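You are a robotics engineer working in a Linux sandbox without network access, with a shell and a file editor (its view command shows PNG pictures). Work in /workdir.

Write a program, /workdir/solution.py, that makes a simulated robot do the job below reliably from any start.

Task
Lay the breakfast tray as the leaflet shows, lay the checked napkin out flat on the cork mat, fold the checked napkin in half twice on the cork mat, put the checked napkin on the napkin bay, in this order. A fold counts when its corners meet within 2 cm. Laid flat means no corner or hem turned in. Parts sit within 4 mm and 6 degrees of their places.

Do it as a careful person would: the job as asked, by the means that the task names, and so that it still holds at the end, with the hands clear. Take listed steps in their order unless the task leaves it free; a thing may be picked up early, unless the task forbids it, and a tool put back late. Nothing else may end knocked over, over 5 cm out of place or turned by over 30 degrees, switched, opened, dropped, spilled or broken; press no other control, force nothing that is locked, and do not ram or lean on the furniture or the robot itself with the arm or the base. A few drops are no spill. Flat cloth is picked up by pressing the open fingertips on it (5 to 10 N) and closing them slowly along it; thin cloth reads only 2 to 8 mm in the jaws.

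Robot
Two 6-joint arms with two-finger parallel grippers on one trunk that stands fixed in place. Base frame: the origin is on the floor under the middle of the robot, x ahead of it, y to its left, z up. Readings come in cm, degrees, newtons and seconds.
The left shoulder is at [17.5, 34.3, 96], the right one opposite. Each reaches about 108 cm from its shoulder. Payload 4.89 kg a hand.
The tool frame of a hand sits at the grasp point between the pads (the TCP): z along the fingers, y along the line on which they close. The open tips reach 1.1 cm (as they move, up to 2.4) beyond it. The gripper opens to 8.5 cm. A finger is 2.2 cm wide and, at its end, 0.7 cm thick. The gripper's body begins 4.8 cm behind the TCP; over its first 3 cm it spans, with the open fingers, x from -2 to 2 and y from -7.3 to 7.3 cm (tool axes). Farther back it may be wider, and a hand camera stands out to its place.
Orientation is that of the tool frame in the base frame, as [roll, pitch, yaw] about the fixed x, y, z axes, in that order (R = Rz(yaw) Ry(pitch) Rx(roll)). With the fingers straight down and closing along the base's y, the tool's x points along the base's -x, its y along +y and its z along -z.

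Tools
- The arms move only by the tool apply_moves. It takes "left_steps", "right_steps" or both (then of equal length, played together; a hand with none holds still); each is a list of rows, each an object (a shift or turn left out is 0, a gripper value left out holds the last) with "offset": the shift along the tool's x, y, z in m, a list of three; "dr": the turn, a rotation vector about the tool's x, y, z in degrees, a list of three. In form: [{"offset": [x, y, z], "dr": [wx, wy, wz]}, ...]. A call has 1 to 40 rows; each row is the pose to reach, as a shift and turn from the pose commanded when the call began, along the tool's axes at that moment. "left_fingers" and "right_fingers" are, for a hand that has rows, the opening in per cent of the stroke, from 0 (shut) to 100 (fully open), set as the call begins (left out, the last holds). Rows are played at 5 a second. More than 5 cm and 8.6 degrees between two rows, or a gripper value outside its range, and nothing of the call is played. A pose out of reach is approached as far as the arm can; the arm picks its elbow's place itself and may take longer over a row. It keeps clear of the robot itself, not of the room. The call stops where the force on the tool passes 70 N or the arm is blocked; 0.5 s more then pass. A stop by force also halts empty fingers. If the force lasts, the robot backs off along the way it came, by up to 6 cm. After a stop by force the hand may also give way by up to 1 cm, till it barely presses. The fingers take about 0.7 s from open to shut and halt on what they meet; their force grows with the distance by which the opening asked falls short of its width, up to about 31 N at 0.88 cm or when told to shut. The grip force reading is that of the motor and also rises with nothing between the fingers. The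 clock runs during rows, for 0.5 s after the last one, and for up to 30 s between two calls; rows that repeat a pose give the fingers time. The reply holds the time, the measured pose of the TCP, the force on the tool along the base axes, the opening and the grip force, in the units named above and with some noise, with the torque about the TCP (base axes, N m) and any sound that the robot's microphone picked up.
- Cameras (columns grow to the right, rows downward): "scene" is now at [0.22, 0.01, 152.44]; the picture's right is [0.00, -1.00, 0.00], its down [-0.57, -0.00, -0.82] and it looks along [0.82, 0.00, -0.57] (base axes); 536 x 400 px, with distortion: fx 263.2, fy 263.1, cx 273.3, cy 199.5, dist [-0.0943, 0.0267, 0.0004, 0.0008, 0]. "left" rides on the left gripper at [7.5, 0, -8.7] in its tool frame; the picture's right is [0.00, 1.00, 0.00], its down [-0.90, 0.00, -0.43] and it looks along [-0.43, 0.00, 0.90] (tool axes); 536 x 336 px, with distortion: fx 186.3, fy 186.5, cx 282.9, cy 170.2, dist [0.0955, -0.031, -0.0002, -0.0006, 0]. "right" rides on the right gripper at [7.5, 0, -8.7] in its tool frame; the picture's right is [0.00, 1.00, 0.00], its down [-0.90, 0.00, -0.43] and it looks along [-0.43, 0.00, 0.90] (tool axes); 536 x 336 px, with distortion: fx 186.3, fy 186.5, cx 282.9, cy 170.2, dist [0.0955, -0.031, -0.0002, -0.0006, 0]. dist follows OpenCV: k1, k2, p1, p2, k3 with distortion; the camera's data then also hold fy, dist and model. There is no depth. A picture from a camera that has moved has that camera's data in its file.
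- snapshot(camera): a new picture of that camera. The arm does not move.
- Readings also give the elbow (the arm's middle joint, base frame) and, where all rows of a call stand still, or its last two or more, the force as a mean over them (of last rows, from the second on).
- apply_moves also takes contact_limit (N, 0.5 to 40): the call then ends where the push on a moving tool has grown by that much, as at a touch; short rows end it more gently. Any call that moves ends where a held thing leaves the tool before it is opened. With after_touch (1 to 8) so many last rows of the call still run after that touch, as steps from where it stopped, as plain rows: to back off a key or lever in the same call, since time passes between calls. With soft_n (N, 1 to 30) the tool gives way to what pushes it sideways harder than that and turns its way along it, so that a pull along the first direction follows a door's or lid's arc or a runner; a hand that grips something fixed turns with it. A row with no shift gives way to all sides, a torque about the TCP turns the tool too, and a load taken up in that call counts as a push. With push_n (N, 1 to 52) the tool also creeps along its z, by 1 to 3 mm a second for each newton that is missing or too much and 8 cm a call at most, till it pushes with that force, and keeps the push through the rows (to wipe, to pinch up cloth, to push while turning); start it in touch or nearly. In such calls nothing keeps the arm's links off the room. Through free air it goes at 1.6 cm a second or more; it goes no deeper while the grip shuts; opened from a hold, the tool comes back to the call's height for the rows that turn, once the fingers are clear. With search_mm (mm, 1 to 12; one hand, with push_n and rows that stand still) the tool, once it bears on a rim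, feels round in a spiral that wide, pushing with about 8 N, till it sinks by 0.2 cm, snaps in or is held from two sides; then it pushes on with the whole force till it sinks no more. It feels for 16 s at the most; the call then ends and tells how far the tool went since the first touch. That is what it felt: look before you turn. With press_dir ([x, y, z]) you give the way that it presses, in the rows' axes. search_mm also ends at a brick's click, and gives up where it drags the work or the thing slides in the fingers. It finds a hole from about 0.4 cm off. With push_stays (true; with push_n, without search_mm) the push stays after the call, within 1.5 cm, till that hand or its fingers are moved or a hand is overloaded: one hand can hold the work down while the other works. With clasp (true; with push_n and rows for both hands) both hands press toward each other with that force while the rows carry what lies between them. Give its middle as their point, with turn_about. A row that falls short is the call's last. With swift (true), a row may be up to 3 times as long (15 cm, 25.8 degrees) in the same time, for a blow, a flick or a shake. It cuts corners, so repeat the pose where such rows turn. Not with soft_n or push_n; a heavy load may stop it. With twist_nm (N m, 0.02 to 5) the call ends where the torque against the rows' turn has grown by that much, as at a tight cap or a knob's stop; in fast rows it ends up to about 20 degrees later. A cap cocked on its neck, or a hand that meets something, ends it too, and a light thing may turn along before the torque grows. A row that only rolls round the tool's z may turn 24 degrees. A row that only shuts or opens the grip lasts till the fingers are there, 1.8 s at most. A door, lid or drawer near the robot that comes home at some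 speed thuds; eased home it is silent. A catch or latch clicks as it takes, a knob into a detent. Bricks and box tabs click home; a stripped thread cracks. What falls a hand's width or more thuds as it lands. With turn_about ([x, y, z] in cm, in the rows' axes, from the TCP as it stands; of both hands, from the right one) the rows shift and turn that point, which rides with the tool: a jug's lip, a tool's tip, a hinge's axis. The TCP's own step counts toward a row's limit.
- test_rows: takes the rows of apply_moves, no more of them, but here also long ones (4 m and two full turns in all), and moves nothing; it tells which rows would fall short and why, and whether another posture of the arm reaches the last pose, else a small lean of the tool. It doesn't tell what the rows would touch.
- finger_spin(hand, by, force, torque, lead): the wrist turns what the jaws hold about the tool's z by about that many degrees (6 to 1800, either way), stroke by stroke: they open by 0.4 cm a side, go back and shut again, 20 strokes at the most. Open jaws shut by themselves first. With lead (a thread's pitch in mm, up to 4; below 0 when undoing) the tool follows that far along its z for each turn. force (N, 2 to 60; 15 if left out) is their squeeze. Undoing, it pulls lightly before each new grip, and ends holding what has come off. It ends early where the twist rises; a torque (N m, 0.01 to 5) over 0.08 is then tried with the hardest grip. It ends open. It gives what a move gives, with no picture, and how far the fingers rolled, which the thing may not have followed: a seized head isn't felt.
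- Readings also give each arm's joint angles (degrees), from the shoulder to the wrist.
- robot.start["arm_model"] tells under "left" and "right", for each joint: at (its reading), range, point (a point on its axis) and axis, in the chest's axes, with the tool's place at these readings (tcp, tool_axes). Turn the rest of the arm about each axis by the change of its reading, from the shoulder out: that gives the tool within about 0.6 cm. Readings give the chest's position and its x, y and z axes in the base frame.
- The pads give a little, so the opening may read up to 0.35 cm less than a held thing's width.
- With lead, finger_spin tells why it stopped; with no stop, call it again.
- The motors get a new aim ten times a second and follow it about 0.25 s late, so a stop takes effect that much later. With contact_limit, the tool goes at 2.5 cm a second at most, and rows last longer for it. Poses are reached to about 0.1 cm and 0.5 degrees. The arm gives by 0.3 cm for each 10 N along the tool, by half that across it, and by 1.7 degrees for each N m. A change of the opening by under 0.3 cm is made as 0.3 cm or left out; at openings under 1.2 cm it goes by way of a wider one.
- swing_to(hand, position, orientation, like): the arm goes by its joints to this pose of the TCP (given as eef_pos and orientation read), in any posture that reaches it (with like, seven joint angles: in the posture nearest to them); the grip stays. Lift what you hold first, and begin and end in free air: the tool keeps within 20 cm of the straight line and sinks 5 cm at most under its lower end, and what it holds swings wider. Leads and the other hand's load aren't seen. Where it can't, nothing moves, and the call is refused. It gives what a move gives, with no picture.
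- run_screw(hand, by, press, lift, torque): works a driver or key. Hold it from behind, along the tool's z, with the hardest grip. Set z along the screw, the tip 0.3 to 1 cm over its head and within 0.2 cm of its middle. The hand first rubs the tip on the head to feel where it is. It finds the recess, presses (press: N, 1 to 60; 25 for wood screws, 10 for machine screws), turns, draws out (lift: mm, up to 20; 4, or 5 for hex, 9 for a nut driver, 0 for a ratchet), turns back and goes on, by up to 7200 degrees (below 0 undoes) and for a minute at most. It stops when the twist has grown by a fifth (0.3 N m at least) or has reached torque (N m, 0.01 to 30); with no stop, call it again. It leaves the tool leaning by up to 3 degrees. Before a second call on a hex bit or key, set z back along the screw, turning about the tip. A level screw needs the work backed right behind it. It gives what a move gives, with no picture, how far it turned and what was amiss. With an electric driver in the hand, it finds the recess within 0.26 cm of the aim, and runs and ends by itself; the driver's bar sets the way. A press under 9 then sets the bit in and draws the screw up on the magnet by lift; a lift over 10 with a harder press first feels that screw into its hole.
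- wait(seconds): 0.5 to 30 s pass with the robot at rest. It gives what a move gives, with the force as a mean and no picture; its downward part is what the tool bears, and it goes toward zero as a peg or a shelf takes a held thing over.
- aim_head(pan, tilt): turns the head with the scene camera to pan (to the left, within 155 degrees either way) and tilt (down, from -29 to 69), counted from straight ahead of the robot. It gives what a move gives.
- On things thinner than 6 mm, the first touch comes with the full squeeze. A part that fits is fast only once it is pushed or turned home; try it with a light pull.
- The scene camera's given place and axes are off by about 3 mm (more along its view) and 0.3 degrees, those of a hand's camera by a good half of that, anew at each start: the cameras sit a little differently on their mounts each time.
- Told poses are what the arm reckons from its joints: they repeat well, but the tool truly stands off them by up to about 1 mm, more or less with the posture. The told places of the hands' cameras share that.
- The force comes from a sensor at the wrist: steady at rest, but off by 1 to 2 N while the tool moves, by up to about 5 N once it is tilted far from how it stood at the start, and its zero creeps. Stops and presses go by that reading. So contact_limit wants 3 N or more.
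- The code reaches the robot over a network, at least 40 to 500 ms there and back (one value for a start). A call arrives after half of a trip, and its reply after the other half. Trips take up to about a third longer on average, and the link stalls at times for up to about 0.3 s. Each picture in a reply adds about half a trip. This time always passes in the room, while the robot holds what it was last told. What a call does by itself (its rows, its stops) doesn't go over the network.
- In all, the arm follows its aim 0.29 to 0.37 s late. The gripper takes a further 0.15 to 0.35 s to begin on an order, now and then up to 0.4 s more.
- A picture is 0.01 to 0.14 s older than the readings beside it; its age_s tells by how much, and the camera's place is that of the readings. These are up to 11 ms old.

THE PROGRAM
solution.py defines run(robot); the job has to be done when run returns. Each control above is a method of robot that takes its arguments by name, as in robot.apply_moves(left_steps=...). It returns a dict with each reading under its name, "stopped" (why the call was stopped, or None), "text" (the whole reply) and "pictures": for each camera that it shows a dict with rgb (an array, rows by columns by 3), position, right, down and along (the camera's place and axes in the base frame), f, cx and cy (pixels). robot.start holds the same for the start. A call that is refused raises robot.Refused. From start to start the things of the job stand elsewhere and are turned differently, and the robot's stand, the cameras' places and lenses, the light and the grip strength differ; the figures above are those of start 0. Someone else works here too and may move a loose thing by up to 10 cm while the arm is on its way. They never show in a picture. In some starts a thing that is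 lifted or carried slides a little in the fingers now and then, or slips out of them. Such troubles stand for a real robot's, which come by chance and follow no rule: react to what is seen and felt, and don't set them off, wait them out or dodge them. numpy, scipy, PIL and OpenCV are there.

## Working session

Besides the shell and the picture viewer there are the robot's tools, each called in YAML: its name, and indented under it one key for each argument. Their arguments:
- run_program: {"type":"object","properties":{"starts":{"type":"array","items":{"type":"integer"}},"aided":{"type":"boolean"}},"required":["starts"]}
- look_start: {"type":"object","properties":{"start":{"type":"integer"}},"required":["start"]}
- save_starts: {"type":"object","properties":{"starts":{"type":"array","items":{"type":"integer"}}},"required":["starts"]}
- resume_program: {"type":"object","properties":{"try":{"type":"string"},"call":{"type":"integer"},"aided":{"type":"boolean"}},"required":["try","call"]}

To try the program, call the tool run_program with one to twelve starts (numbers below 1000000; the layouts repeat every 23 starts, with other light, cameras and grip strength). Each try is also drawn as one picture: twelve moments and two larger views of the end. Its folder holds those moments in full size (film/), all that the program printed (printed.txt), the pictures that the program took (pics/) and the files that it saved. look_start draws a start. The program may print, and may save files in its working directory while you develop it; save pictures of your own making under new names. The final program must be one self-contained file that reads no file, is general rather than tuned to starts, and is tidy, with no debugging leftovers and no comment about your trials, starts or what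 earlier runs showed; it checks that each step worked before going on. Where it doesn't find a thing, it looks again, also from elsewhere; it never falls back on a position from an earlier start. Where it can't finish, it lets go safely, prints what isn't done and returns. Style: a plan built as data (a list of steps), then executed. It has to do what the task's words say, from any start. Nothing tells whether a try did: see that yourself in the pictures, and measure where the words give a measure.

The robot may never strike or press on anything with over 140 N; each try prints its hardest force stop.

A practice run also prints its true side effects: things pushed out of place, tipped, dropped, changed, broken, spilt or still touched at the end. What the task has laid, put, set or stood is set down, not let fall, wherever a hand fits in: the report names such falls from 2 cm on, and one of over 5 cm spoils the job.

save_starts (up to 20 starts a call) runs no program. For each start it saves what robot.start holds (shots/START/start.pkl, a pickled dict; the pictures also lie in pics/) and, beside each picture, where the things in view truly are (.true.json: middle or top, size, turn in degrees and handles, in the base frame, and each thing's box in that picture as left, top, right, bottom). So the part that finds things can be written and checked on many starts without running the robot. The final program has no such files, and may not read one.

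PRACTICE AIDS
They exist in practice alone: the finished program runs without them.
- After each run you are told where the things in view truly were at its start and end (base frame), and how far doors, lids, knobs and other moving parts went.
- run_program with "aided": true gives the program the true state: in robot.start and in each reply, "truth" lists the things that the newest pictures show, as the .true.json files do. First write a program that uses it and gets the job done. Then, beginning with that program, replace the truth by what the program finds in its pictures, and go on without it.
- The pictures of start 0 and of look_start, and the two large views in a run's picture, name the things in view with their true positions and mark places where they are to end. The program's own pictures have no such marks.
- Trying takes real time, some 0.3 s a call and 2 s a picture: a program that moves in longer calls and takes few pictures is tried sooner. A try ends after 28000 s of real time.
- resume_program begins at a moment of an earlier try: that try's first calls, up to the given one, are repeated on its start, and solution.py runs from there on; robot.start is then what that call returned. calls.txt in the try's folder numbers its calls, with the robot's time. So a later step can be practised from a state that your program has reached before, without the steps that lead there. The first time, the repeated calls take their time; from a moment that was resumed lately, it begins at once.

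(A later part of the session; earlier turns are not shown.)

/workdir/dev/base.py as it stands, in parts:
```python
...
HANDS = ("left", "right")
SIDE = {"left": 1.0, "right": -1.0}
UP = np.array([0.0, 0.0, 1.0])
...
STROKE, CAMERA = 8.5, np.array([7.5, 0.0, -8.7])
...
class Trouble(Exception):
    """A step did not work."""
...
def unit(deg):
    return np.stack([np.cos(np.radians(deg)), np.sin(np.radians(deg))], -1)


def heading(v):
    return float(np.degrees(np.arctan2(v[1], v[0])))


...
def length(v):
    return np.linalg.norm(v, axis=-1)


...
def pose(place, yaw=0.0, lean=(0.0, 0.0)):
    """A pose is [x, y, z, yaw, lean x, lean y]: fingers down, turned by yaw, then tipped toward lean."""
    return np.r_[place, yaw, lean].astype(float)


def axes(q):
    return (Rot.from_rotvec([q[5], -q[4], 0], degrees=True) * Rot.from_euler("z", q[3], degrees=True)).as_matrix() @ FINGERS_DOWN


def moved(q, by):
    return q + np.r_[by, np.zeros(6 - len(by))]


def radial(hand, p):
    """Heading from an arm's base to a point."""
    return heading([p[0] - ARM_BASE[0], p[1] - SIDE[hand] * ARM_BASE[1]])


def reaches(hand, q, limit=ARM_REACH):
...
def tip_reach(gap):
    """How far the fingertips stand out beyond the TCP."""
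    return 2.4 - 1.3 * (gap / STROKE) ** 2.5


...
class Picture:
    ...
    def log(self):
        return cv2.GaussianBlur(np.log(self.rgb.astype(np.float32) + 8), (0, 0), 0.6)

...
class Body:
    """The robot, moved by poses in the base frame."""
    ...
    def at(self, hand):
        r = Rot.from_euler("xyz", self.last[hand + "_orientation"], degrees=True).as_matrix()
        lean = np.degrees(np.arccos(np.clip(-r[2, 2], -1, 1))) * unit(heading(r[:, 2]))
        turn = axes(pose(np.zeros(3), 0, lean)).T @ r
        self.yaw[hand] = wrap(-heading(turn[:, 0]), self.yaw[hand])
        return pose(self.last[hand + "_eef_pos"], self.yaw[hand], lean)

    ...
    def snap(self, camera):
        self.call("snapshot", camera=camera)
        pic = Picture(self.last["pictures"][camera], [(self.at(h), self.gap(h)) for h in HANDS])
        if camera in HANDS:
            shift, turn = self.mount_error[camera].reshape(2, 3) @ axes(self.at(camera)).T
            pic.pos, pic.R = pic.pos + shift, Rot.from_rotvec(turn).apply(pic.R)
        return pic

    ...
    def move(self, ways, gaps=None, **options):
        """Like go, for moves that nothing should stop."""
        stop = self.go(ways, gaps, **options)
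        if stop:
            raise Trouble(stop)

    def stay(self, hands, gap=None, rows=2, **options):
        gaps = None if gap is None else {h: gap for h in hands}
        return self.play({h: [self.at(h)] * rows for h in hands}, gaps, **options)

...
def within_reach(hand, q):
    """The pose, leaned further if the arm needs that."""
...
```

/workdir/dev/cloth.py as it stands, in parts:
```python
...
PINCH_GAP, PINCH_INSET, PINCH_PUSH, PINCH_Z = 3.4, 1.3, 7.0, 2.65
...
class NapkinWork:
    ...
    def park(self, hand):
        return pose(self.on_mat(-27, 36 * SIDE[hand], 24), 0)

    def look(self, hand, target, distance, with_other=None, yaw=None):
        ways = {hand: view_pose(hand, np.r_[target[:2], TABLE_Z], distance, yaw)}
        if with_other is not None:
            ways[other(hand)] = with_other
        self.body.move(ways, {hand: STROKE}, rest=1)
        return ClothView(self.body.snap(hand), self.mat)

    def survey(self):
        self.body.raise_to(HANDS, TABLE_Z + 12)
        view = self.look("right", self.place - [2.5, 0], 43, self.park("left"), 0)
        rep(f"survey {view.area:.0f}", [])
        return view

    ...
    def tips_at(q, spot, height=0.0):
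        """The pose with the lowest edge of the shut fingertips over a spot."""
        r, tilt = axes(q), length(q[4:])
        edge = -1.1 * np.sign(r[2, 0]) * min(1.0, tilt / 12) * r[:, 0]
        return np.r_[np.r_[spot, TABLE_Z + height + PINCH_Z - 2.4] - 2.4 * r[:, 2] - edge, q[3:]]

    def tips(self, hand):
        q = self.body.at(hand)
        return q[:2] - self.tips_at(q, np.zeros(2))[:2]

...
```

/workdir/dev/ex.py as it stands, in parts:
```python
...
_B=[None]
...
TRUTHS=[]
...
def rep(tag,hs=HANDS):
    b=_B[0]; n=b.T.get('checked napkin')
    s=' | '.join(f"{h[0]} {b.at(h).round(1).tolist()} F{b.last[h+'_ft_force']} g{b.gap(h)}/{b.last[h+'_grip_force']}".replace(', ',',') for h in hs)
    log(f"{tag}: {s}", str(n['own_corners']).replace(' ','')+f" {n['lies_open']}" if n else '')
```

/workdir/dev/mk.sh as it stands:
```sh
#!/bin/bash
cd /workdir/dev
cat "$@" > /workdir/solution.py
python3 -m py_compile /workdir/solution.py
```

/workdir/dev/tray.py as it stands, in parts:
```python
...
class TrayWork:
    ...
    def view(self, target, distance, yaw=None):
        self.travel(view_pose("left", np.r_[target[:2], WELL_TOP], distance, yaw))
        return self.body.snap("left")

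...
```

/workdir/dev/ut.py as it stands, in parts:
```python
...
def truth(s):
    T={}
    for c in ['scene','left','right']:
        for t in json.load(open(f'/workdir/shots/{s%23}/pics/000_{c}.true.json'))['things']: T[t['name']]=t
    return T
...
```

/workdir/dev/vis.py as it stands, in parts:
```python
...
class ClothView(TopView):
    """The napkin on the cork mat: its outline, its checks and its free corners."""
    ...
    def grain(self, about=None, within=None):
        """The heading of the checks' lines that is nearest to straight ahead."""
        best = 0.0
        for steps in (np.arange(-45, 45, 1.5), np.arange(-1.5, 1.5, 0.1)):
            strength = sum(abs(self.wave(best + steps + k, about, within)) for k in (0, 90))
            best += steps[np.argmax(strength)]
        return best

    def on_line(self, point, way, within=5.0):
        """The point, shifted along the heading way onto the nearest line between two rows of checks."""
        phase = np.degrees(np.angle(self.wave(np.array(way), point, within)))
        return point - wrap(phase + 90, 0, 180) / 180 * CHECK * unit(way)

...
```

View /workdir/runs/022_start18/film.png

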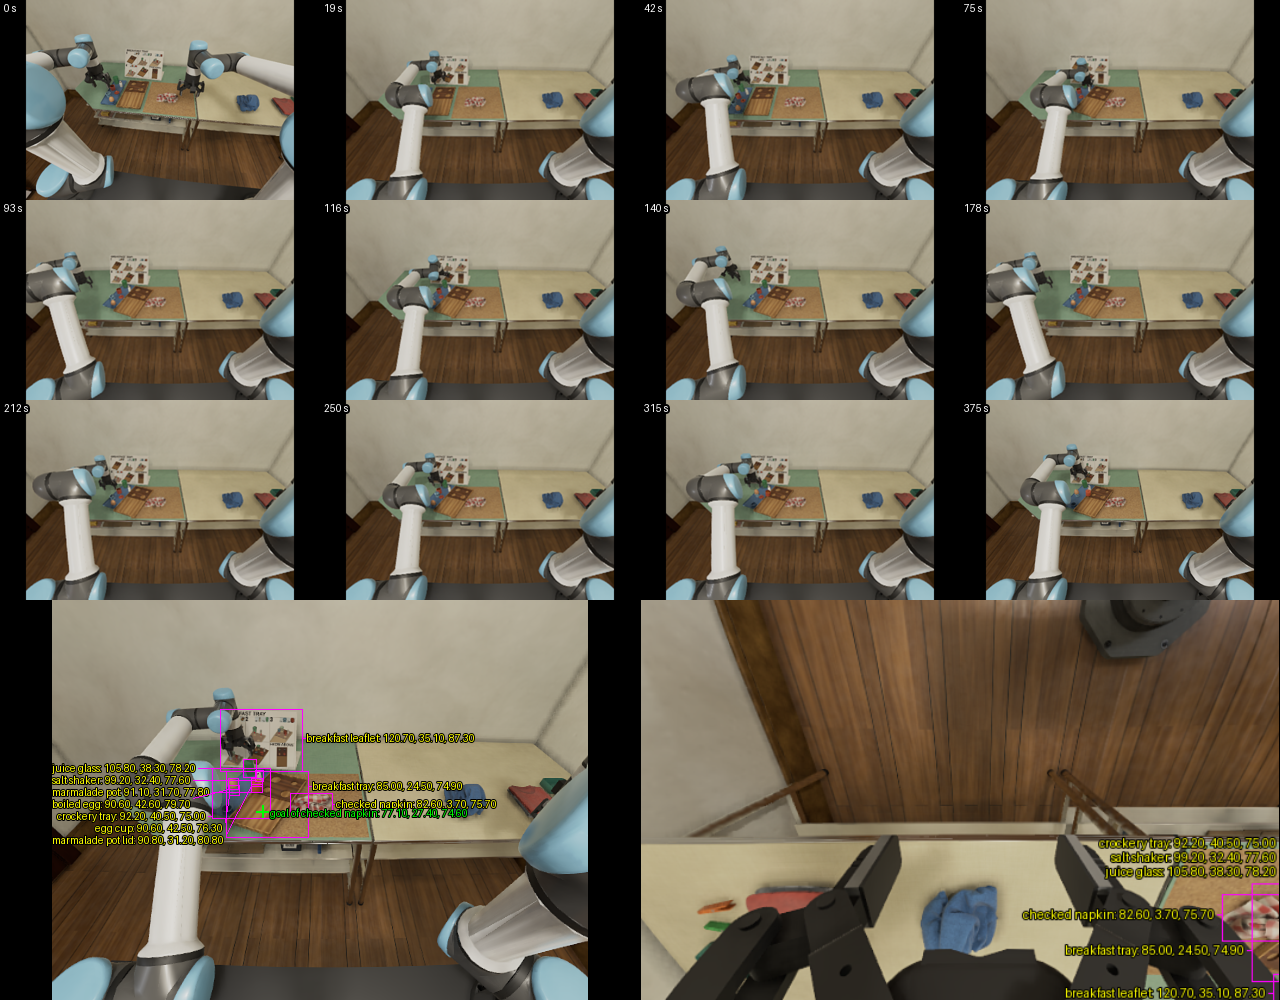

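```bash
cd /workdir/runs; cut -c1-170 022_start0/log.txt | sed 's/\[\[.*//' | head -120; sed -n 25,36p 022_start18/calls.txt | cut -c1-300
```

```text
[21.5 c13] mount [0.22, -0.12, 0.0] [-0.08, 0.01, -0.01] 14 rms 0.02 wells 
[24.6 c15]   sight salt shaker [93.21, 45.53, 74.4] 0.62
[24.6 c15]   sight juice glass [98.11, 51.89, 74.4] 0.4
[24.6 c15]   sight egg cup [79.79, 51.85, 74.4] 0.65
[24.6 c15]   sight marmalade pot [87.83, 52.39, 74.4] 0.63
[24.6 c15]   sight boiled egg [78.77, 36.31, 74.7] 0.22
[24.6 c15]   sight marmalade pot lid [84.39, 45.35, 74.4] 0.59
[27.8 c17]   sight boiled egg [85.51, 36.63, 74.7] 0.23
[31.4 c19]   sight boiled egg [87.71, 35.89, 74.7] 0.38
[31.4 c19]   grips [92.85, 45.52, 78.86, 2.32, 15.99, 0.65] 1.5 [99.2, 22.38, 79.06, -11.89, 15.66, -3.3] 1.5
[34.6 c21]   sight salt shaker [93.19, 45.49, 74.4] 0.56
[40.1 c24]   sight salt shaker [94.07, 45.49, 74.4] 0.46
[40.1 c24] TROUBLE the salt shaker is no longer between the fingers
[42.1 c25]   grips [93.72, 45.41, 78.86, 12.27, 15.63, 3.4] 1.43 [99.2, 22.38, 79.06, -11.89, 15.66, -3.3] 1.5
[45.1 c28]   sight salt shaker [93.21, 45.47, 74.4] 0.51
[45.1 c28]   grips [92.85, 45.46, 78.86, 2.28, 15.99, 0.64] 1.5 [99.2, 22.38, 79.06, -11.89, 15.66, -3.3] 1.5
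[47.2 c30]   sight salt shaker [93.19, 45.49, 74.4] 0.56
[52.7 c33]   sight salt shaker [94.09, 45.51, 74.4] 0.44
[52.7 c33] TROUBLE the salt shaker is no longer between the fingers
[54.7 c34]   grips [93.74, 45.43, 78.86, 12.28, 15.63, 3.4] 1.43 [99.2, 22.38, 79.06, -11.89, 15.66, -3.3] 1.5
[57.8 c37]   sight salt shaker [93.21, 45.49, 74.4] 0.52
[57.8 c37]   grips [92.85, 45.48, 78.86, 2.29, 15.99, 0.64] 1.5 [99.2, 22.38, 79.06, -11.89, 15.66, -3.3] 1.5
[59.9 c39]   sight salt shaker [93.19, 45.49, 74.4] 0.57
[65.3 c42]   sight salt shaker [94.19, 45.49, 74.4] 0.44
[65.3 c42] TROUBLE the salt shaker is no longer between the fingers
[67.3 c43]   grips [98.29, 51.91, 80.56, 6.13, 11.93, 1.28] 1.5 [99.31, 32.27, 80.76, -5.95, 11.94, -1.24] 1.5
[70.3 c46]   sight juice glass [98.35, 51.91, 74.4] 0.34
[74.9 c49]   sight juice glass [98.59, 51.95, 74.4] 0.36
[77.7 c50] gripped: l [98.5,52.0,80.6,6.0,12.1,1.1] F[0.1,0.2,0.6] g5.47/30.7 
[77.7 c50]   carry at 82.1
[81.6 c51] carried: l [99.4,32.2,88.1,-5.7,11.7,-1.1] F[-0.2,0.4,-1.3] g5.47/30.8 
[87.0 c53]    stop: stopped in row 14 (left hand): the force on the tool changed by as much as was asked; the commanded pose now l
[88.2 c54] touched -0.03: l [99.2,32.3,80.8,-5.7,12.1,-1.0] F[0.2,0.4,0.9] g5.47/30.7 
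[93.3 c58]   sight juice glass [102.43, 31.95, 74.6] 0.19
[93.3 c58] LAID juice glass None ([99.1, 32.2, 78.4], 0, [74.6, 82.1])
[93.3 c58] TROUBLE the juice glass does not sit in its place
[98.2 c61]   sight juice glass None 0
[100.9 c63]   sight juice glass None 0
[104.3 c65]   sight juice glass [98.95, 32.39, 74.4] 0.43
[104.3 c65]   grips [99.13, 32.37, 80.56, -5.9, 11.94, -1.23] 1.5 [99.31, 32.27, 80.76, -5.95, 11.94, -1.24] 1.5
[107.5 c67]   sight juice glass [99.39, 32.27, 74.4] 0.26
[110.7 c69]   sight juice glass None 0
[113.3 c71]   sight juice glass None 0
[116.8 c73]   sight juice glass [98.89, 32.39, 74.4] 0.41
[116.8 c73]   grips [99.07, 32.37, 80.56, -5.91, 11.94, -1.23] 1.5 [99.31, 32.27, 80.76, -5.95, 11.94, -1.24] 1.5
[120.1 c75]   sight juice glass [99.33, 32.29, 74.4] 0.27
[123.2 c77]   sight juice glass None 0
[125.9 c79]   sight juice glass None 0
[129.3 c81]   sight juice glass [98.89, 32.39, 74.4] 0.42
[129.3 c81]   grips [99.07, 32.37, 80.56, -5.91, 11.94, -1.23] 1.5 [99.31, 32.27, 80.76, -5.95, 11.94, -1.24] 1.5
[132.6 c83]   sight juice glass [99.33, 32.29, 74.4] 0.28
[135.6 c85]   sight juice glass None 0
[138.2 c87]   sight juice glass None 0
[141.7 c89]   sight juice glass [98.89, 32.39, 74.4] 0.42
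[141.7 c89]   grips [99.07, 32.37, 80.56, -5.91, 11.94, -1.23] 1.5 [99.31, 32.27, 80.76, -5.95, 11.94, -1.24] 1.5
[144.9 c91]   sight juice glass [99.33, 32.27, 74.4] 0.26
[144.9 c91] TROUBLE the juice glass does not stay where it is seen
[150.0 c94]   sight juice glass None 0
[152.7 c96]   sight juice glass None 0
[156.1 c98]   sight juice glass [98.93, 32.39, 74.4] 0.42
[156.1 c98]   grips [99.11, 32.37, 80.56, -5.9, 11.94, -1.23] 1.5 [99.31, 32.27, 80.76, -5.95, 11.94, -1.24] 1.5
[159.3 c100]   sight juice glass [99.37, 32.29, 74.4] 0.28
[162.4 c102]   sight juice glass None 0
[165.1 c104]   sight juice glass None 0
[168.5 c106]   sight juice glass [98.91, 32.39, 74.4] 0.43
[168.5 c106]   grips [99.09, 32.37, 80.56, -5.91, 11.94, -1.23] 1.5 [99.31, 32.27, 80.76, -5.95, 11.94, -1.24] 1.5
[171.9 c108]   sight juice glass [99.35, 32.29, 74.4] 0.27
[174.9 c110]   sight juice glass None 0
[177.6 c112]   sight juice glass None 0
[181.0 c114]   sight juice glass [98.89, 32.41, 74.4] 0.42
[181.0 c114]   grips [99.07, 32.39, 80.56, -5.89, 11.94, -1.23] 1.5 [99.31, 32.27, 80.76, -5.95, 11.94, -1.24] 1.5
[184.3 c116]   sight juice glass [99.33, 32.25, 74.4] 0.27
[187.2 c118]   sight juice glass None 0
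[189.9 c120]   sight juice glass None 0
[193.4 c122]   sight juice glass [98.91, 32.39, 74.4] 0.42
[193.4 c122]   grips [99.09, 32.37, 80.56, -5.91, 11.94, -1.23] 1.5 [99.31, 32.27, 80.76, -5.95, 11.94, -1.24] 1.5
[196.6 c124]   sight juice glass [99.35, 32.31, 74.4] 0.27
[196.6 c124] TROUBLE the juice glass does not stay where it is seen
[199.1 c125]   grips [79.79, 51.85, 78.7, 7.6, 0.0, 0.0] 1.47 [90.56, 32.49, 78.9, -36.42, 0.0, 0.0] 1.3
[201.9 c127]   sight egg cup [79.75, 51.83, 74.4] 0.6
[207.4 c130]   sight egg cup [79.69, 51.81, 74.4] 0.53
[210.2 c131] gripped: l [79.8,51.8,78.7,7.9,0.1,0.0] F[0.0,0.3,0.5] g4.64/30.7 
[210.2 c131]   carry at 81.6
[213.9 c132] carried: l [90.6,32.4,85.8,-36.3,-0.1,0.1] F[0.0,0.0,-0.4] g4.64/30.8 
[218.7 c134]    stop: stopped in row 12 (left hand): the force on the tool changed by as much as was asked; the commanded pose now l
[219.9 c135] touched 0.01: l [90.6,32.5,78.9,-36.7,-0.1,0.1] F[-0.1,-0.1,0.5] g4.64/31.0 
[224.8 c139]   sight egg cup [90.6, 32.49, 74.6] 0.68
[224.8 c139] LAID egg cup [0.04, 0.0, 0.0] ([90.7, 32.5, 76.5], 0, [74.6, 78.4])
[224.8 c139]   grips [87.83, 52.39, 78.69, 7.24, 0.0, 0.0] 1.48 [91.0, 22.54, 78.89, -12.9, 0.0, 0.0] 1.5
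[227.9 c141]   sight marmalade pot [87.85, 52.33, 74.4] 0.61
[233.3 c144]   sight marmalade pot [87.77, 52.27, 74.4] 0.45
[236.2 c145] gripped: l [87.8,52.3,78.8,7.4,0.1,0.2] F[0.1,-0.4,3.1] g4.73/30.2 
[236.2 c145]   carry at 81.6
[239.0 c146]    stop: stopped in row 11 (left hand): the held thing left the tool; the commanded pose is now the measured one
[239.0 c146] TROUBLE stopped in row 11 (left hand): the held thing left the tool; the commanded pose is now the measured one
[243.7 c149]   sight marmalade pot [89.55, 40.73, 74.4] 0.45
[243.7 c149]   grips [89.55, 40.73, 78.69, -90.87, 0.0, 0.0] 0.57 [91.0, 22.54, 78.89, -12.9, 0.0, 0.0] 1.5
[248.1 c151]   sight marmalade pot [89.71, 41.01, 74.4] 0.33
[253.5 c154]   sight marmalade pot [89.49, 39.51, 74.4] 0.21
[253.5 c154] TROUBLE the marmalade pot is no longer between the fingers
[255.6 c155]   grips [89.49, 39.51, 78.69, 78.29, 0.0, 0.0] 0.94 [91.0, 22.54, 78.89, -12.9, 0.0, 0.0] 1.5
[263.0 c158]   sight marmalade pot [89.73, 40.53, 74.4] 0.55
[263.0 c158]   grips [89.73, 40.53, 78.69, -91.01, 0.0, 0.0] 0.81 [91.0, 22.54, 78.89, -12.9, 0.0, 0.0] 1.5
[269.4 c160]   sight marmalade pot [89.73, 41.03, 74.4] 0.34
[274.9 c163]   sight marmalade pot [89.47, 39.53, 74.4] 0.21
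[274.9 c163] TROUBLE the marmalade pot is no longer between the fingers
[276.9 c164]   grips [87.71, 35.89, 78.91, 65.72, 0.0, 0.0] 1.03 [90.6, 32.49, 80.81, -36.41, 0.0, 0.0] 1.3
[283.8 c167]   sight boiled egg [96.03, 23.93, 74.7] 0.21
[287.3 c169]   sight boiled egg [80.61, 36.45, 74.7] 0.23
[290.0 c171]   sight boiled egg [85.81, 36.67, 74.7] 0.24
[293.6 c173]   sight boiled egg [70.91, 47.11, 74.7] 0.63
[293.6 c173]   grips [70.91, 47.11, 78.91, 4.5, 0.0, 0.0] 1.5 [90.6, 32.49, 80.81, -36.41, 0.0, 0.0] 1.3
[296.4 c175]   sight boiled egg [70.63, 47.03, 74.7] 0.59
[301.9 c178]   sight boiled egg [70.57, 47.03, 74.7] 0.45
[304.7 c179] gripped: l [70.7,47.0,78.9,4.6,0.1,0.1] F[0.0,-0.2,0.5] g4.23/30.5 
[304.7 c179]   carry at 80.3
[308.6 c180] carried: l [90.6,32.5,84.4,-36.3,-0.4,-0.1] F[-0.4,0.2,-0.4] g4.23/30.5 
[312.4 c182]    stop: stopped in row 9 (left hand): the force on the tool changed by as much as was asked; the commanded pose now li
[313.6 c183] touched 0.71: l [90.7,32.4,81.5,-36.8,0.2,-0.1] F[0.4,-0.3,0.3] g4.23/31.0 
[318.6 c187]   sight boiled egg [87.96, 36.03, 76.6] 0.29
25 41.7 s apply_moves
26 41.9 s snapshot
27 43.7 s apply_moves
28 47.2 s apply_moves
29 47.4 s snapshot
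30 50.0 s apply_moves
31 53.5 s apply_moves
32 54.7 s apply_moves
33 56.1 s apply_moves
34 57.3 s apply_moves
35 74.8 s apply_moves
36 78.1 s apply_moves
```

```bash
cd /workdir/dev
cat > fold.py <<'E'


# ---------------------------------------------------------------- folding the napkin

RIDGE_GAP, RIDGE_HALF = 5.2, 13.3
STACK_GAP, STACK_INSET = 5.0, 2.0


class FoldWork(NapkinWork):
    def track(self, hand, points, yaw, least=0.0):
        """Poses that bring the fingertips to each (x, y, height), all with the one lean that reaches them all."""
        for tilt in np.arange(least, 42, 2.0):
            poses = [self.tips_at(pose(np.zeros(3), yaw, tilt * unit(yaw)), p[:2], p[2]) for p in points]
            if all(reaches(hand, q) for q in poses):
                return poses
        raise Trouble(f"the {hand} arm does not reach the napkin")

    def press_and_shut(self, poses, gap):
        body = self.body
        body.move({h: [moved(q, 3 * UP), moved(q, (0.2 - 2.4 + tip_reach(gap)) * UP)] for h, q in poses.items()},
                  {h: gap for h in poses}, step=3, rest=1)
        body.stay(poses, rows=4, push_n=PINCH_PUSH)
        rep("pushed")
        body.stay(poses, 0, rows=5, push_n=PINCH_PUSH)
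        rep("shut")

    def fold_once(self, view):
        body = self.body
        way = view.grain()
        middle = view.on_line(view.on_line(view.middle, way, 12), way + 90, 12)
        crease = np.array([self.mat[0] - 5, min(-2.0, self.mat[1] + 11) + 5.2])
        spots = {h: middle - SIDE[h] * RIDGE_HALF * unit(way) for h in HANDS}
        ends = {h: crease - [SIDE[h] * RIDGE_HALF, 0] for h in HANDS}
        lay = [(-14, 17), (-13, 13), (-9, 9), (-4, 4), (0, 0.8)]
        laying = {h: self.track(h, [np.r_[ends[h] + [0, s], z] for s, z in lay], 0) for h in HANDS}
        grips = {h: self.track(h, [np.r_[spots[h], z] for z in (0, 6, 16)], way, length(laying[h][0][4:])) for h in HANDS}
        body.move({h: g[2] for h, g in grips.items()}, {h: STROKE for h in HANDS})
        body.move({h: g[1] for h, g in grips.items()}, rest=1)
        for h in HANDS:
            spot = ClothView(body.snap(h), self.mat, spots[h], 12, 0.07).on_line(spots[h], way + 90, 4)
            log("line", spots[h], spot, grips[h][0])
            grips[h] = [moved(q, spot - spots[h]) for q in grips[h]]
        self.press_and_shut({h: g[0] for h, g in grips.items()}, RIDGE_GAP)
        body.move({h: [moved(g[0], 3 * UP), g[2], laying[h][0]] for h, g in grips.items()}, {h: 0 for h in HANDS}, step=3, rest=2)
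        shots("hung")
        body.move(laying, step=2, rest=1)
        shots("laid")
        body.stay(HANDS, 3, rows=4)
        shots("opened")
        body.move({h: moved(w[-1], [0, 4.5, -0.3]) for h, w in laying.items()}, step=0.8)
        shots("swept")
        body.move({h: within_reach(h, moved(body.at(h), 10 * UP)) for h in HANDS}, {h: STROKE for h in HANDS})
        shots("clear")

    def fold_again(self, view):
        body = self.body
        quad = view.quad()
        log("strip", quad.tips, quad.sides, quad.short)
        far, near = {"left": 0, "right": 3}, {"left": 1, "right": 2}
        paths = {}
        for h in HANDS:
            spot = quad.tips[far[h]] + STACK_INSET * quad.inward[far[h]]
            goal = quad.tips[near[h]] + 1.0 * quad.inward[near[h]]
            arc = [(0, 0), (0, 7), (0.03, 2.5), (0.25, 8.5), (0.5, 11), (0.75, 8), (0.92, 3.5), (1, 0.9)]
            paths[h] = self.track(h, [np.r_[spot + s * (goal - spot), z] for s, z in arc], heading(quad.inward[far[h]]) + 90 * SIDE[h], 14)
            log("path", h, paths[h][0], paths[h][-1])
        body.move({h: [within_reach(h, moved(p[1], [0, 6 * SIDE[h], 6])), p[1]] for h, p in paths.items()}, {h: STACK_GAP for h in HANDS}, rest=1)
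        shots("hover")
        self.press_and_shut({h: p[0] for h, p in paths.items()}, STACK_GAP)
        shots("shut")
        body.move({h: p[2:5] for h, p in paths.items()}, {h: 0 for h in HANDS}, step=2, rest=1)
        shots("apex")
        body.move({h: p[5:7] for h, p in paths.items()}, step=2, rest=1)
        shots("near")
        body.move({h: p[7:] for h, p in paths.items()}, step=1, rest=1)
        shots("down")
        body.stay(HANDS, 3, rows=4)
        shots("opened")
        body.move({h: [moved(body.at(h), 5 * UP), moved(body.at(h), [0, 4 * SIDE[h], 10])] for h in HANDS}, step=2)
        shots("clear")

    def to_bay(self, view, bay):
        body = self.body
        quad = view.quad()
        log("square", quad.tips, quad.sides, quad.short)
        near = {"left": 1, "right": 2}
        spots = {h: quad.tips[k] + STACK_INSET * quad.inward[k] for h, k in near.items()}
        half = length(spots["left"] - spots["right"]) / 2
        yaws = {h: heading(quad.inward[k]) - 90 * SIDE[h] for h, k in near.items()}
        grips = {h: self.track(h, [np.r_[spots[h], z] for z in (0, 7, 16)], yaws[h], 12) for h in HANDS}
        body.move({h: [within_reach(h, moved(p[1], [0, 8 * SIDE[h], 6])), p[1]] for h, p in grips.items()}, {h: STACK_GAP for h in HANDS}, rest=1)
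        shots("hover")
        self.press_and_shut({h: p[0] for h, p in grips.items()}, STACK_GAP)
        shots("shut")
        lay = [(13, 18), (13, 14), (9, 9.6), (4, 4.6), (0, 2.0)]
        laying = {h: [] for h in HANDS}
        for h in HANDS:
            for s, z in lay:
                spot = bay + [s - 6.2, SIDE[h] * half]
                q = pose(np.zeros(3), -135 * SIDE[h], 12 * unit(-135 * SIDE[h]))
                while not reaches(h, self.tips_at(q, spot, z)):
                    q[4:] += 2 * unit(radial(h, spot))
                laying[h].append(self.tips_at(q, spot, z))
        log("laying", np.array(laying["right"]))
        ahead = unit(heading(spots["left"] - spots["right"]) - 90)
        body.move({h: [moved(p[0], np.r_[s * ahead, z]) for s, z in ((0.5, 3), (8, 12), (10, 18))] for h, p in grips.items()}, {h: 0 for h in HANDS}, step=2, rest=1)
        shots("hung")
        body.move({h: w[0] for h, w in laying.items()}, step=2.5, rest=3)
        shots("over")
        body.move(laying, step=1.5, rest=1)
        shots("laid")
        body.stay(HANDS, 3, rows=4)
        body.move({h: within_reach(h, moved(body.at(h), 10 * UP)) for h in HANDS}, step=2)
        shots("clear")
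E
cat >> ex.py <<'E'
def shots(tag,hs=HANDS):
    b=_B[0]
    for h in hs: b.snap(h); TRUTHS[-1]['tag']=tag
    rep(tag,hs)
E
cat > e16.py <<'E'

def run(robot):
    b = Body(robot)
    b.snap('scene')
    M=np.array(b.T['napkin bay']['top'])[:2]+[8.4,-34.5]
    w=FoldWork(b,M)
    try:
        w.fold_once(w.survey())
        w.place=np.array([M[0]-5,min(-2,M[1]+11)])
        w.fold_again(w.survey())
        w.to_bay(w.survey(),M+[-8.4,34.5])
        b.move({'right':w.park('right')})
        w.look('left',M+[-8.4,34.5],25,yaw=0); rep('end')
    except Exception: print(traceback.format_exc()[-300:])
E
./mk.sh base.py vis.py see.py ex.py cloth.py fold.py e16.py
```

```text
(no output)
```

resume_program:
  try: "009_start4"
  call: 16
  aided: true

```text
start 4: the program ran to its end; ended at 40 s after 4 calls; force stops 0; side effects: none; picture: runs/023_start4/film.png
truly, at the start (base frame, cm): juice glass middle [98.1, 48.2, 78.2], turned 1.0 degrees; salt shaker middle [93.2, 41.6, 77.6], turned 1.0 degrees; marmalade pot middle [87.6, 48.2, 76.6], turned 1.0 degrees; egg cup middle [77.4, 48.4, 76.3], turned 1.0 degrees; marmalade pot lid middle [82.2, 42.2, 75.8], turned 1.0 degrees; boiled egg middle [70.7, 42.3, 77.5], turned 1.0 degrees; checked napkin middle [82.1, -15.5, 75.8], its own corners [[75.9, -15.2, 74.1], [84.4, -24.1, 74.2], [94.5, -18.2, 74.1], [78.9, -3.4, 74.1]], 26% lying open; cork mat top [85.0, -12.0, 74.0], turned -90.0 degrees; napkin bay top [76.6, 22.5, 74.6], turned -90.0 degrees
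truly, at the end (base frame, cm): juice glass middle [98.1, 48.2, 78.2], turned 1.0 degrees; salt shaker middle [93.2, 41.6, 77.6], turned 1.0 degrees; egg cup middle [77.4, 48.4, 76.3], turned 1.0 degrees; marmalade pot lid middle [82.2, 42.2, 75.8], turned 1.0 degrees; boiled egg middle [70.7, 42.3, 77.5], turned 1.0 degrees; checked napkin middle [80.1, -14.1, 74.1], its own corners [[64.7, 2.0, 74.1], [64.8, -29.3, 74.3], [95.4, -29.3, 74.1], [95.3, 0.0, 74.5]], 97% lying open; cork mat top [85.0, -12.0, 74.0], turned -90.0 degrees; napkin bay top [76.6, 22.5, 74.6], turned -90.0 degrees; breakfast tray middle [85.0, 22.5, 74.9], turned -90.0 degrees
 "solution.py", line 902, in fold_once
    body.move({h: g[2] for h, g in grips.items()}, {h: STROKE for h in HANDS})
    ~~~~~~~~~^^^^^^^^^^^^^^^^^^^^^^^^^^^^^^^^^^^^^^^^^^^^^^^^^^^^^^^^^^^^^^^^^
  File "solution.py", line 252, in move
    raise Trouble(stop)
<run_path>.Trouble: the arm fell short
```

```bash
cd /workdir/runs; cat 023_start4/log.txt | cut -c1-700; cat ../dev/kin.py; cat ../dev/sheet.py ../dev/zoom.py
```

```text
[35.8 c3] survey 966:  [[64.7,2.0,74.1],[64.8,-29.3,74.3],[95.4,-29.3,74.1],[95.3,0.0,74.5]] 0.97
[39.4 c4]    SHORT {'left': ([66.5, -13.9, 92.6, -1.0, 0.0, -0.0], [65.9, -11.3, 93.1, -0.8, 0.3, -0.1]), 'right': ([93.2, -14.3, 92.9, -1.0, 22.0, -0.4], [93.1, -14.3, 92.8, -0.9, 22.0, -0.6])} ['left hand out of reach, approached as far as the arm can: row 9 (row 9: the arm would meet the other arm; short by 2.6 cm and 0.0 degrees)', "left joints allow a turn about the tool's z of: [10.0, -140.0]"]


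SIDE = {"left": 1.0, "right": -1.0}
ARM_BASE, ARM_OFFSET, WRIST_LINK, HAND_LINK, ARM_REACH = np.array([6.0, 42.0, 96.0]), 13.4, 10.0, 24.2, 80.0


def stretch(h, p, r):
    """Distance from the shoulder to the wrist that a tool pose needs."""
    w = p - HAND_LINK * r[:, 2] - ARM_BASE * [1, SIDE[h], 1]
    pan = np.arctan2(w[1], w[0]) + SIDE[h] * np.arcsin(min(1.0, ARM_OFFSET / np.hypot(w[0], w[1])))
    across = np.array([-np.sin(pan), np.cos(pan), 0.0])
    link = np.cross(r[:, 2], across)
    w = w - WRIST_LINK * link / np.linalg.norm(link)
    return float(np.linalg.norm(w - across * (w @ across)))


def radial(h, p):
    """Heading from an arm's base to a point, in degrees."""
    return float(np.degrees(np.arctan2(p[1] - SIDE[h] * ARM_BASE[1], p[0] - ARM_BASE[0])))
#!/usr/bin/env python3
"""sheet.py out cols scale [flip] files..."""
import sys,cv2,numpy as np,os
out,cols,sc=sys.argv[1],int(sys.argv[2]),float(sys.argv[3]); fs=sys.argv[4:]
flip=fs[0]=='flip'
if flip: fs=fs[1:]
ims=[]
for f in fs:
    im=cv2.imread(f)
    if flip and 'scene' not in f: im=im[::-1,::-1].copy()
    im=cv2.resize(im,None,fx=sc,fy=sc,interpolation=cv2.INTER_CUBIC if sc>1 else cv2.INTER_AREA)
    p=f.split('/'); lab=(p[-3].split('_')[-1].replace('start','s')+' ' if len(p)>2 and p[-2] in('pics','film') else (p[-2].split('_')[-1].replace('start','s')+' ' if len(p)>1 else ''))+p[-1][:-4]
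    cv2.putText(im,lab,(3,13),0,0.45,(0,0,0),3);cv2.putText(im,lab,(3,13),0,0.45,(0,255,255),1)
    ims.append(im)
H=max(i.shape[0] for i in ims);W=max(i.shape[1] for i in ims)
ims=[cv2.copyMakeBorder(i,0,H-i.shape[0],0,W-i.shape[1],0) for i in ims]
while len(ims)%cols: ims.append(np.zeros_like(ims[0]))
cv2.imwrite(out,np.vstack([np.hstack(ims[k:k+cols]) for k in range(0,len(ims),cols)]))
"""zoom.py out cols half rundir [lo hi]: crops of hand pictures round the napkin corner nearest to the TCP"""
from ut import *
out,cols,half=sys.argv[1],int(sys.argv[2]),float(sys.argv[3]); ims=[]
for d in sys.argv[4:]:
  d,*rng=d.split(':'); lo,hi=(int(x) for x in rng) if rng else (0,9999)
  for p in runpics('/workdir/runs/'+d):
    if not lo<=p.t['n']<=hi or p.pos[2]>101 or 'checked napkin' not in p.T: continue
    C=np.array(p.T['checked napkin']['own_corners']); c=C[np.argmin(length(C-p.t['q'][p.t['cam']][:3]))]
    u=p.project(c[None])[0]; r=half*186/((c-p.pos)@p.R[2]); s=110/r
    A=np.array([[s,0,110-s*u[0]],[0,s,110-s*u[1]]])
    im=cv2.warpAffine(p.rgb,A,(220,220),flags=cv2.INTER_CUBIC); im=np.clip(im*1.5,0,255).astype(np.uint8)
    for k,x in enumerate(p.project(C)): cv2.circle(im,tuple(int(v) for v in A@np.r_[x,1]),3,[(255,255,255),(0,255,0),(255,0,0),(0,90,255)][k],1)
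    im=np.ascontiguousarray(im[::-1,::-1])
    ims.append(label(im,f"s{p.start} c{p.t['n']} {p.t['cam'][0]}"))
save(out,tile(ims,cols))
```

View /workdir/runs/023_start4/film.png

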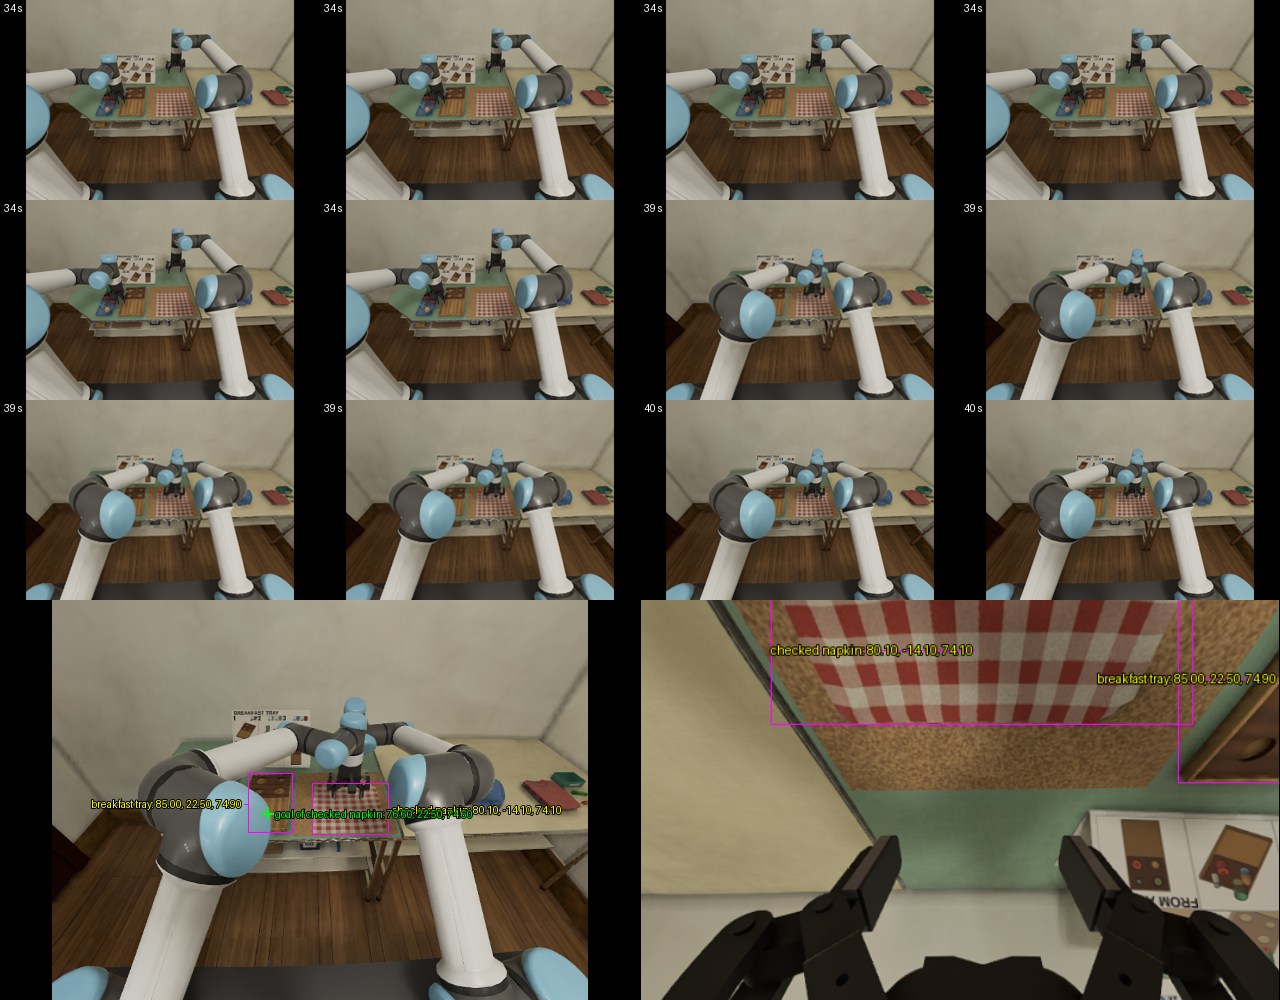

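```bash
cd /workdir/dev; python3 - <<'E'
s=open('fold.py').read()
old=s[s.index("        laying = {h: self.track(h, [np.r_[ends"):s.index("        body.move({h: g[2] for h, g in grips.items()}, {h: STROKE")]
new='''        laying, grips, tilt = {}, {}, 0.0
        for h in ("right", "left"):
            laying[h] = self.track(h, [np.r_[ends[h] + [0, s], z] for s, z in lay], 0, tilt)
            grips[h] = self.track(h, [np.r_[spots[h], z] for z in (0, 6, 16)], way, length(laying[h][0][4:]))
            tilt = length(laying[h][0][4:])
'''
open('fold.py','w').write(s.replace(old,new))
E
./mk.sh base.py vis.py see.py ex.py cloth.py fold.py e16.py
```

```text
(no output)
```

resume_program:
  try: "009_start4"
  call: 16
  aided: true

```text
start 4: the program ran to its end; ended at 65 s after 20 calls; force stops 0; side effects: bt napkin is still touched; picture: runs/024_start4/film.png
truly, at the start (base frame, cm): juice glass middle [98.1, 48.2, 78.2], turned 1.0 degrees; salt shaker middle [93.2, 41.6, 77.6], turned 1.0 degrees; marmalade pot middle [87.6, 48.2, 76.6], turned 1.0 degrees; egg cup middle [77.4, 48.4, 76.3], turned 1.0 degrees; marmalade pot lid middle [82.2, 42.2, 75.8], turned 1.0 degrees; boiled egg middle [70.7, 42.3, 77.5], turned 1.0 degrees; checked napkin middle [82.1, -15.5, 75.8], its own corners [[75.9, -15.2, 74.1], [84.4, -24.1, 74.2], [94.5, -18.2, 74.1], [78.9, -3.4, 74.1]], 26% lying open; cork mat top [85.0, -12.0, 74.0], turned -90.0 degrees; napkin bay top [76.6, 22.5, 74.6], turned -90.0 degrees
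truly, at the end (base frame, cm): juice glass middle [98.1, 48.2, 78.2], turned 1.0 degrees; salt shaker middle [93.2, 41.6, 77.6], turned 1.0 degrees; marmalade pot middle [87.6, 48.2, 76.6], turned 1.0 degrees; marmalade pot lid middle [82.2, 42.2, 75.8], turned 1.0 degrees; checked napkin middle [79.9, -1.1, 74.3], its own corners [[63.2, -6.0, 74.1], [64.8, -8.7, 74.3], [95.5, -9.0, 74.9], [94.1, -8.2, 74.7]], 51% lying open; cork mat top [85.0, -12.0, 74.0], turned -90.0 degrees; napkin bay top [76.6, 22.5, 74.6], turned -90.0 degrees; breakfast tray middle [85.0, 22.5, 74.9], turned -90.0 degrees; breakfast leaflet middle [121.8, 23.5, 87.3], turned -93.0 degrees; crockery tray middle [84.7, 45.5, 75.0], turned -89.0 degrees; address label middle [93.5, 4.5, 34.5], turned -90.0 degrees
, line 918, in fold_once
    body.move({h: moved(w[-1], [0, 4.5, -0.3]) for h, w in laying.items()}, step=0.8)
    ~~~~~~~~~^^^^^^^^^^^^^^^^^^^^^^^^^^^^^^^^^^^^^^^^^^^^^^^^^^^^^^^^^^^^^^^^^^^^^^^^
  File "solution.py", line 252, in move
    raise Trouble(stop)
<run_path>.Trouble: the arm fell short
```

```bash
cd /workdir/runs; cat 024_start4/log.txt | cut -c1-420
```

```text
[35.8 c3] survey 966:  [[64.7,2.0,74.1],[64.8,-29.3,74.3],[95.4,-29.3,74.1],[95.3,0.0,74.5]] 0.97
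[41.0 c6] line [66.45, -13.88] [66.47, -12.9] [66.57, -13.88, 76.89, -1.0, 22.0, -0.38]
[41.0 c7] line [93.05, -14.34] [93.05, -14.34] [93.17, -14.34, 76.89, -1.0, 22.0, -0.38]
[45.2 c9] pushed: l [66.8,-13.0,76.4,-1.2,22.2,-0.5] F[-1.1,0.2,6.7] g5.25/1.3 | r [93.5,-14.4,76.4,-1.0,22.3,-0.3] F[-0.7,-0.5,6.4] g5.25/1.2 [[64.7,2.0,74.1],[64.9,-29.3,74.3],[95.4,-29.4,74.1],[95.3,0.1,74.5]] 0.98
[51.8 c10] shut: l [66.8,-13.0,76.8,-1.1,22.1,-0.4] F[0.5,1.0,7.7] g0.2/45.2 | r [93.4,-14.3,76.7,-1.1,22.7,-0.1] F[1.2,0.0,7.5] g0.2/13.1 [[64.4,-1.4,74.1],[65.1,-27.0,74.3],[96.0,-26.9,74.1],[95.3,-2.1,74.7]] 0.82
[54.8 c13] hung: l [66.8,-10.8,93.5,-0.0,21.5,0.0] F[0.3,0.0,0.0] g0.2/44.9 | r [93.6,-10.8,93.3,-0.1,21.3,-0.4] F[0.2,-0.6,-0.4] g0.2/13.8 [[63.8,-10.9,79.3],[65.9,-12.1,76.6],[96.7,-11.5,78.3],[94.7,-10.7,78.3]] 0.09
[59.3 c16] laid: l [67.0,3.2,77.7,-0.0,22.4,-0.1] F[0.2,0.2,0.5] g0.2/44.9 | r [93.3,3.3,77.7,0.3,22.3,0.3] F[0.2,-1.0,-0.1] g0.2/13.2 [[63.2,-6.3,74.1],[65.4,-10.2,74.3],[95.9,-9.2,74.5],[94.3,-8.3,74.3]] 0.47
[62.2 c19] opened: l [67.0,3.2,77.7,-0.0,22.4,-0.1] F[0.2,0.3,0.1] g3.0/0.2 | r [93.3,3.3,77.7,0.3,22.3,0.3] F[0.2,-1.1,-0.1] g3.0/0.1 [[63.2,-6.3,74.1],[65.4,-10.2,74.3],[95.9,-9.1,74.5],[94.3,-8.2,74.3]] 0.5
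[64.6 c20]    SHORT {'right': ([93.4, 7.7, 77.4, 0.0, 22.0, 0.0], [93.3, 6.4, 77.5, -0.1, 21.8, 0.2]), 'left': ([66.8, 7.7, 77.4, 0.0, 22.0, 0.0], [66.8, 7.0, 77.4, -0.0, 21.9, -0.2])} ['right hand out of reach, approached as far as the arm can: row 5 (row 5: joint 3 at its end (1 is at the shoulder); short by 0.5 cm and 0.0 degrees)', "left joints allow a turn about the tool's z of: [190.0, -150.0]"]
```

```bash
cd /workdir/dev
python3 - <<'E'
from ut import *
import collections
print(sorted((tuple(np.round(np.array(truth(s)['napkin bay']['top'])[:2]+[8.4,-34.5]).astype(int).tolist()),s) for s in range(23)))
E
cat > e17.py <<'E'

def run(robot):
    b = Body(robot)
    b.snap('scene')
    M=np.array(b.T['napkin bay']['top'])[:2]+[8.4,-34.5]
    w=FoldWork(b,M)
    try:
        v=w.survey()
        C=np.array(b.T['checked napkin']['own_corners'])[:,:2]
        far={'left':C[3],'right':C[2]}; near={'left':C[0],'right':C[1]}
        gap=3.0
        # left: jaws nearly across the hem ; right: diagonal
        yaw0={'left':-75,'right':45}; yaw1={'left':-105,'right':135}
        off={'left':np.array([-1.0,-1.2]),'right':np.array([-0.8,0.8])}
        paths={}
        for h in HANDS:
            spot=far[h]+off[h]
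            q=w.track(h,[np.r_[spot,0],np.r_[spot,7]],yaw0[h])
            goal=near[h]+[0.8,-SIDE[h]*(1.2 if h=='left' else 1.6)]
            arc=[(0.03,2.5),(0.25,8.5),(0.5,11),(0.75,8),(0.92,3.5),(1,0.9)]
            l1=np.array([35.,0]) if h=='left' else -35*unit(yaw1[h]+90)
            paths[h]=q+[w.tips_at(pose(np.zeros(3),yaw0[h]+s*(yaw1[h]-yaw0[h]),q[0][4:]+s*(l1-q[0][4:])),spot+s*(goal-spot),z) for s,z in arc]
            log(h,paths[h][0],paths[h][-1])
        b.move({h:p[1] for h,p in paths.items()},{h:gap for h in HANDS},rest=1); shots('hover')
        w.press_and_shut({h:p[0] for h,p in paths.items()},gap); shots('shut')
        b.move({h:p[2:5] for h,p in paths.items()},{h:0 for h in HANDS},step=2,rest=1); shots('apex')
        b.move({h:p[5:] for h,p in paths.items()},step=2,rest=1); shots('down')
        b.stay(HANDS,2,rows=4); shots('open')
        b.move({h:moved(b.at(h),-5*axes(b.at(h))[:,2]) for h in HANDS},step=2,rest=2); shots('out')
        b.move({h:pose(np.r_[near[h],80],0) for h in HANDS},{h:8.5 for h in HANDS},rest=2); shots('end')
        w.survey()
    except Exception: print(traceback.format_exc()[-300:])
E
./mk.sh base.py vis.py see.py ex.py cloth.py fold.py e17.py
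```

```text
[((85, -17), 3), ((85, -17), 7), ((85, -17), 19), ((85, -17), 21), ((85, -12), 1), ((85, -12), 4), ((85, -12), 8), ((85, -12), 11), ((85, -12), 12), ((85, -7), 0), ((85, -7), 2), ((85, -7), 5), ((85, -7), 9), ((85, -7), 10), ((85, -7), 14), ((85, -7), 16), ((85, -7), 17), ((85, -7), 20), ((85, -2), 13), ((85, -2), 22), ((85, 3), 18), ((90, -12), 6), ((90, -12), 15)]
```

resume_program:
  try: "009_start4"
  call: 16
  aided: true

```text
start 4: the program ran to its end; ended at 60 s after 21 calls; force stops 0; side effects: none; picture: runs/025_start4/film.png
truly, at the start (base frame, cm): juice glass middle [98.1, 48.2, 78.2], turned 1.0 degrees; salt shaker middle [93.2, 41.6, 77.6], turned 1.0 degrees; marmalade pot middle [87.6, 48.2, 76.6], turned 1.0 degrees; egg cup middle [77.4, 48.4, 76.3], turned 1.0 degrees; marmalade pot lid middle [82.2, 42.2, 75.8], turned 1.0 degrees; boiled egg middle [70.7, 42.3, 77.5], turned 1.0 degrees; checked napkin middle [82.1, -15.5, 75.8], its own corners [[75.9, -15.2, 74.1], [84.4, -24.1, 74.2], [94.5, -18.2, 74.1], [78.9, -3.4, 74.1]], 26% lying open; cork mat top [85.0, -12.0, 74.0], turned -90.0 degrees; napkin bay top [76.6, 22.5, 74.6], turned -90.0 degrees
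truly, at the end (base frame, cm): juice glass middle [98.1, 48.2, 78.2], turned 1.0 degrees; salt shaker middle [93.2, 41.6, 77.6], turned 1.0 degrees; marmalade pot middle [87.6, 48.2, 76.6], turned 1.0 degrees; egg cup middle [77.4, 48.4, 76.3], turned 1.0 degrees; marmalade pot lid middle [82.2, 42.2, 75.8], turned 1.0 degrees; boiled egg middle [70.7, 42.3, 77.5], turned 1.0 degrees; checked napkin middle [70.4, -11.9, 74.2], its own corners [[62.0, 2.1, 74.1], [67.9, -28.4, 74.3], [62.5, -27.3, 74.7], [61.0, 2.1, 74.4]], 54% lying open; cork mat top [85.0, -12.0, 74.0], turned -90.0 degrees; napkin bay top [76.6, 22.5, 74.6], turned -90.0 degrees; breakfast tray middle [85.0, 22.5, 74.9], turned -90.0 degrees
 line 1011, in run
    b.move({h:moved(b.at(h),-5*axes(b.at(h))[:,2]) for h in HANDS},step=2,rest=2); shots('out')
    ~~~~~~^^^^^^^^^^^^^^^^^^^^^^^^^^^^^^^^^^^^^^^^^^^^^^^^^^^^^^^^^^^^^^^^^^^^^^^
  File "solution.py", line 252, in move
    raise Trouble(stop)
<run_path>.Trouble: the arm fell short
```

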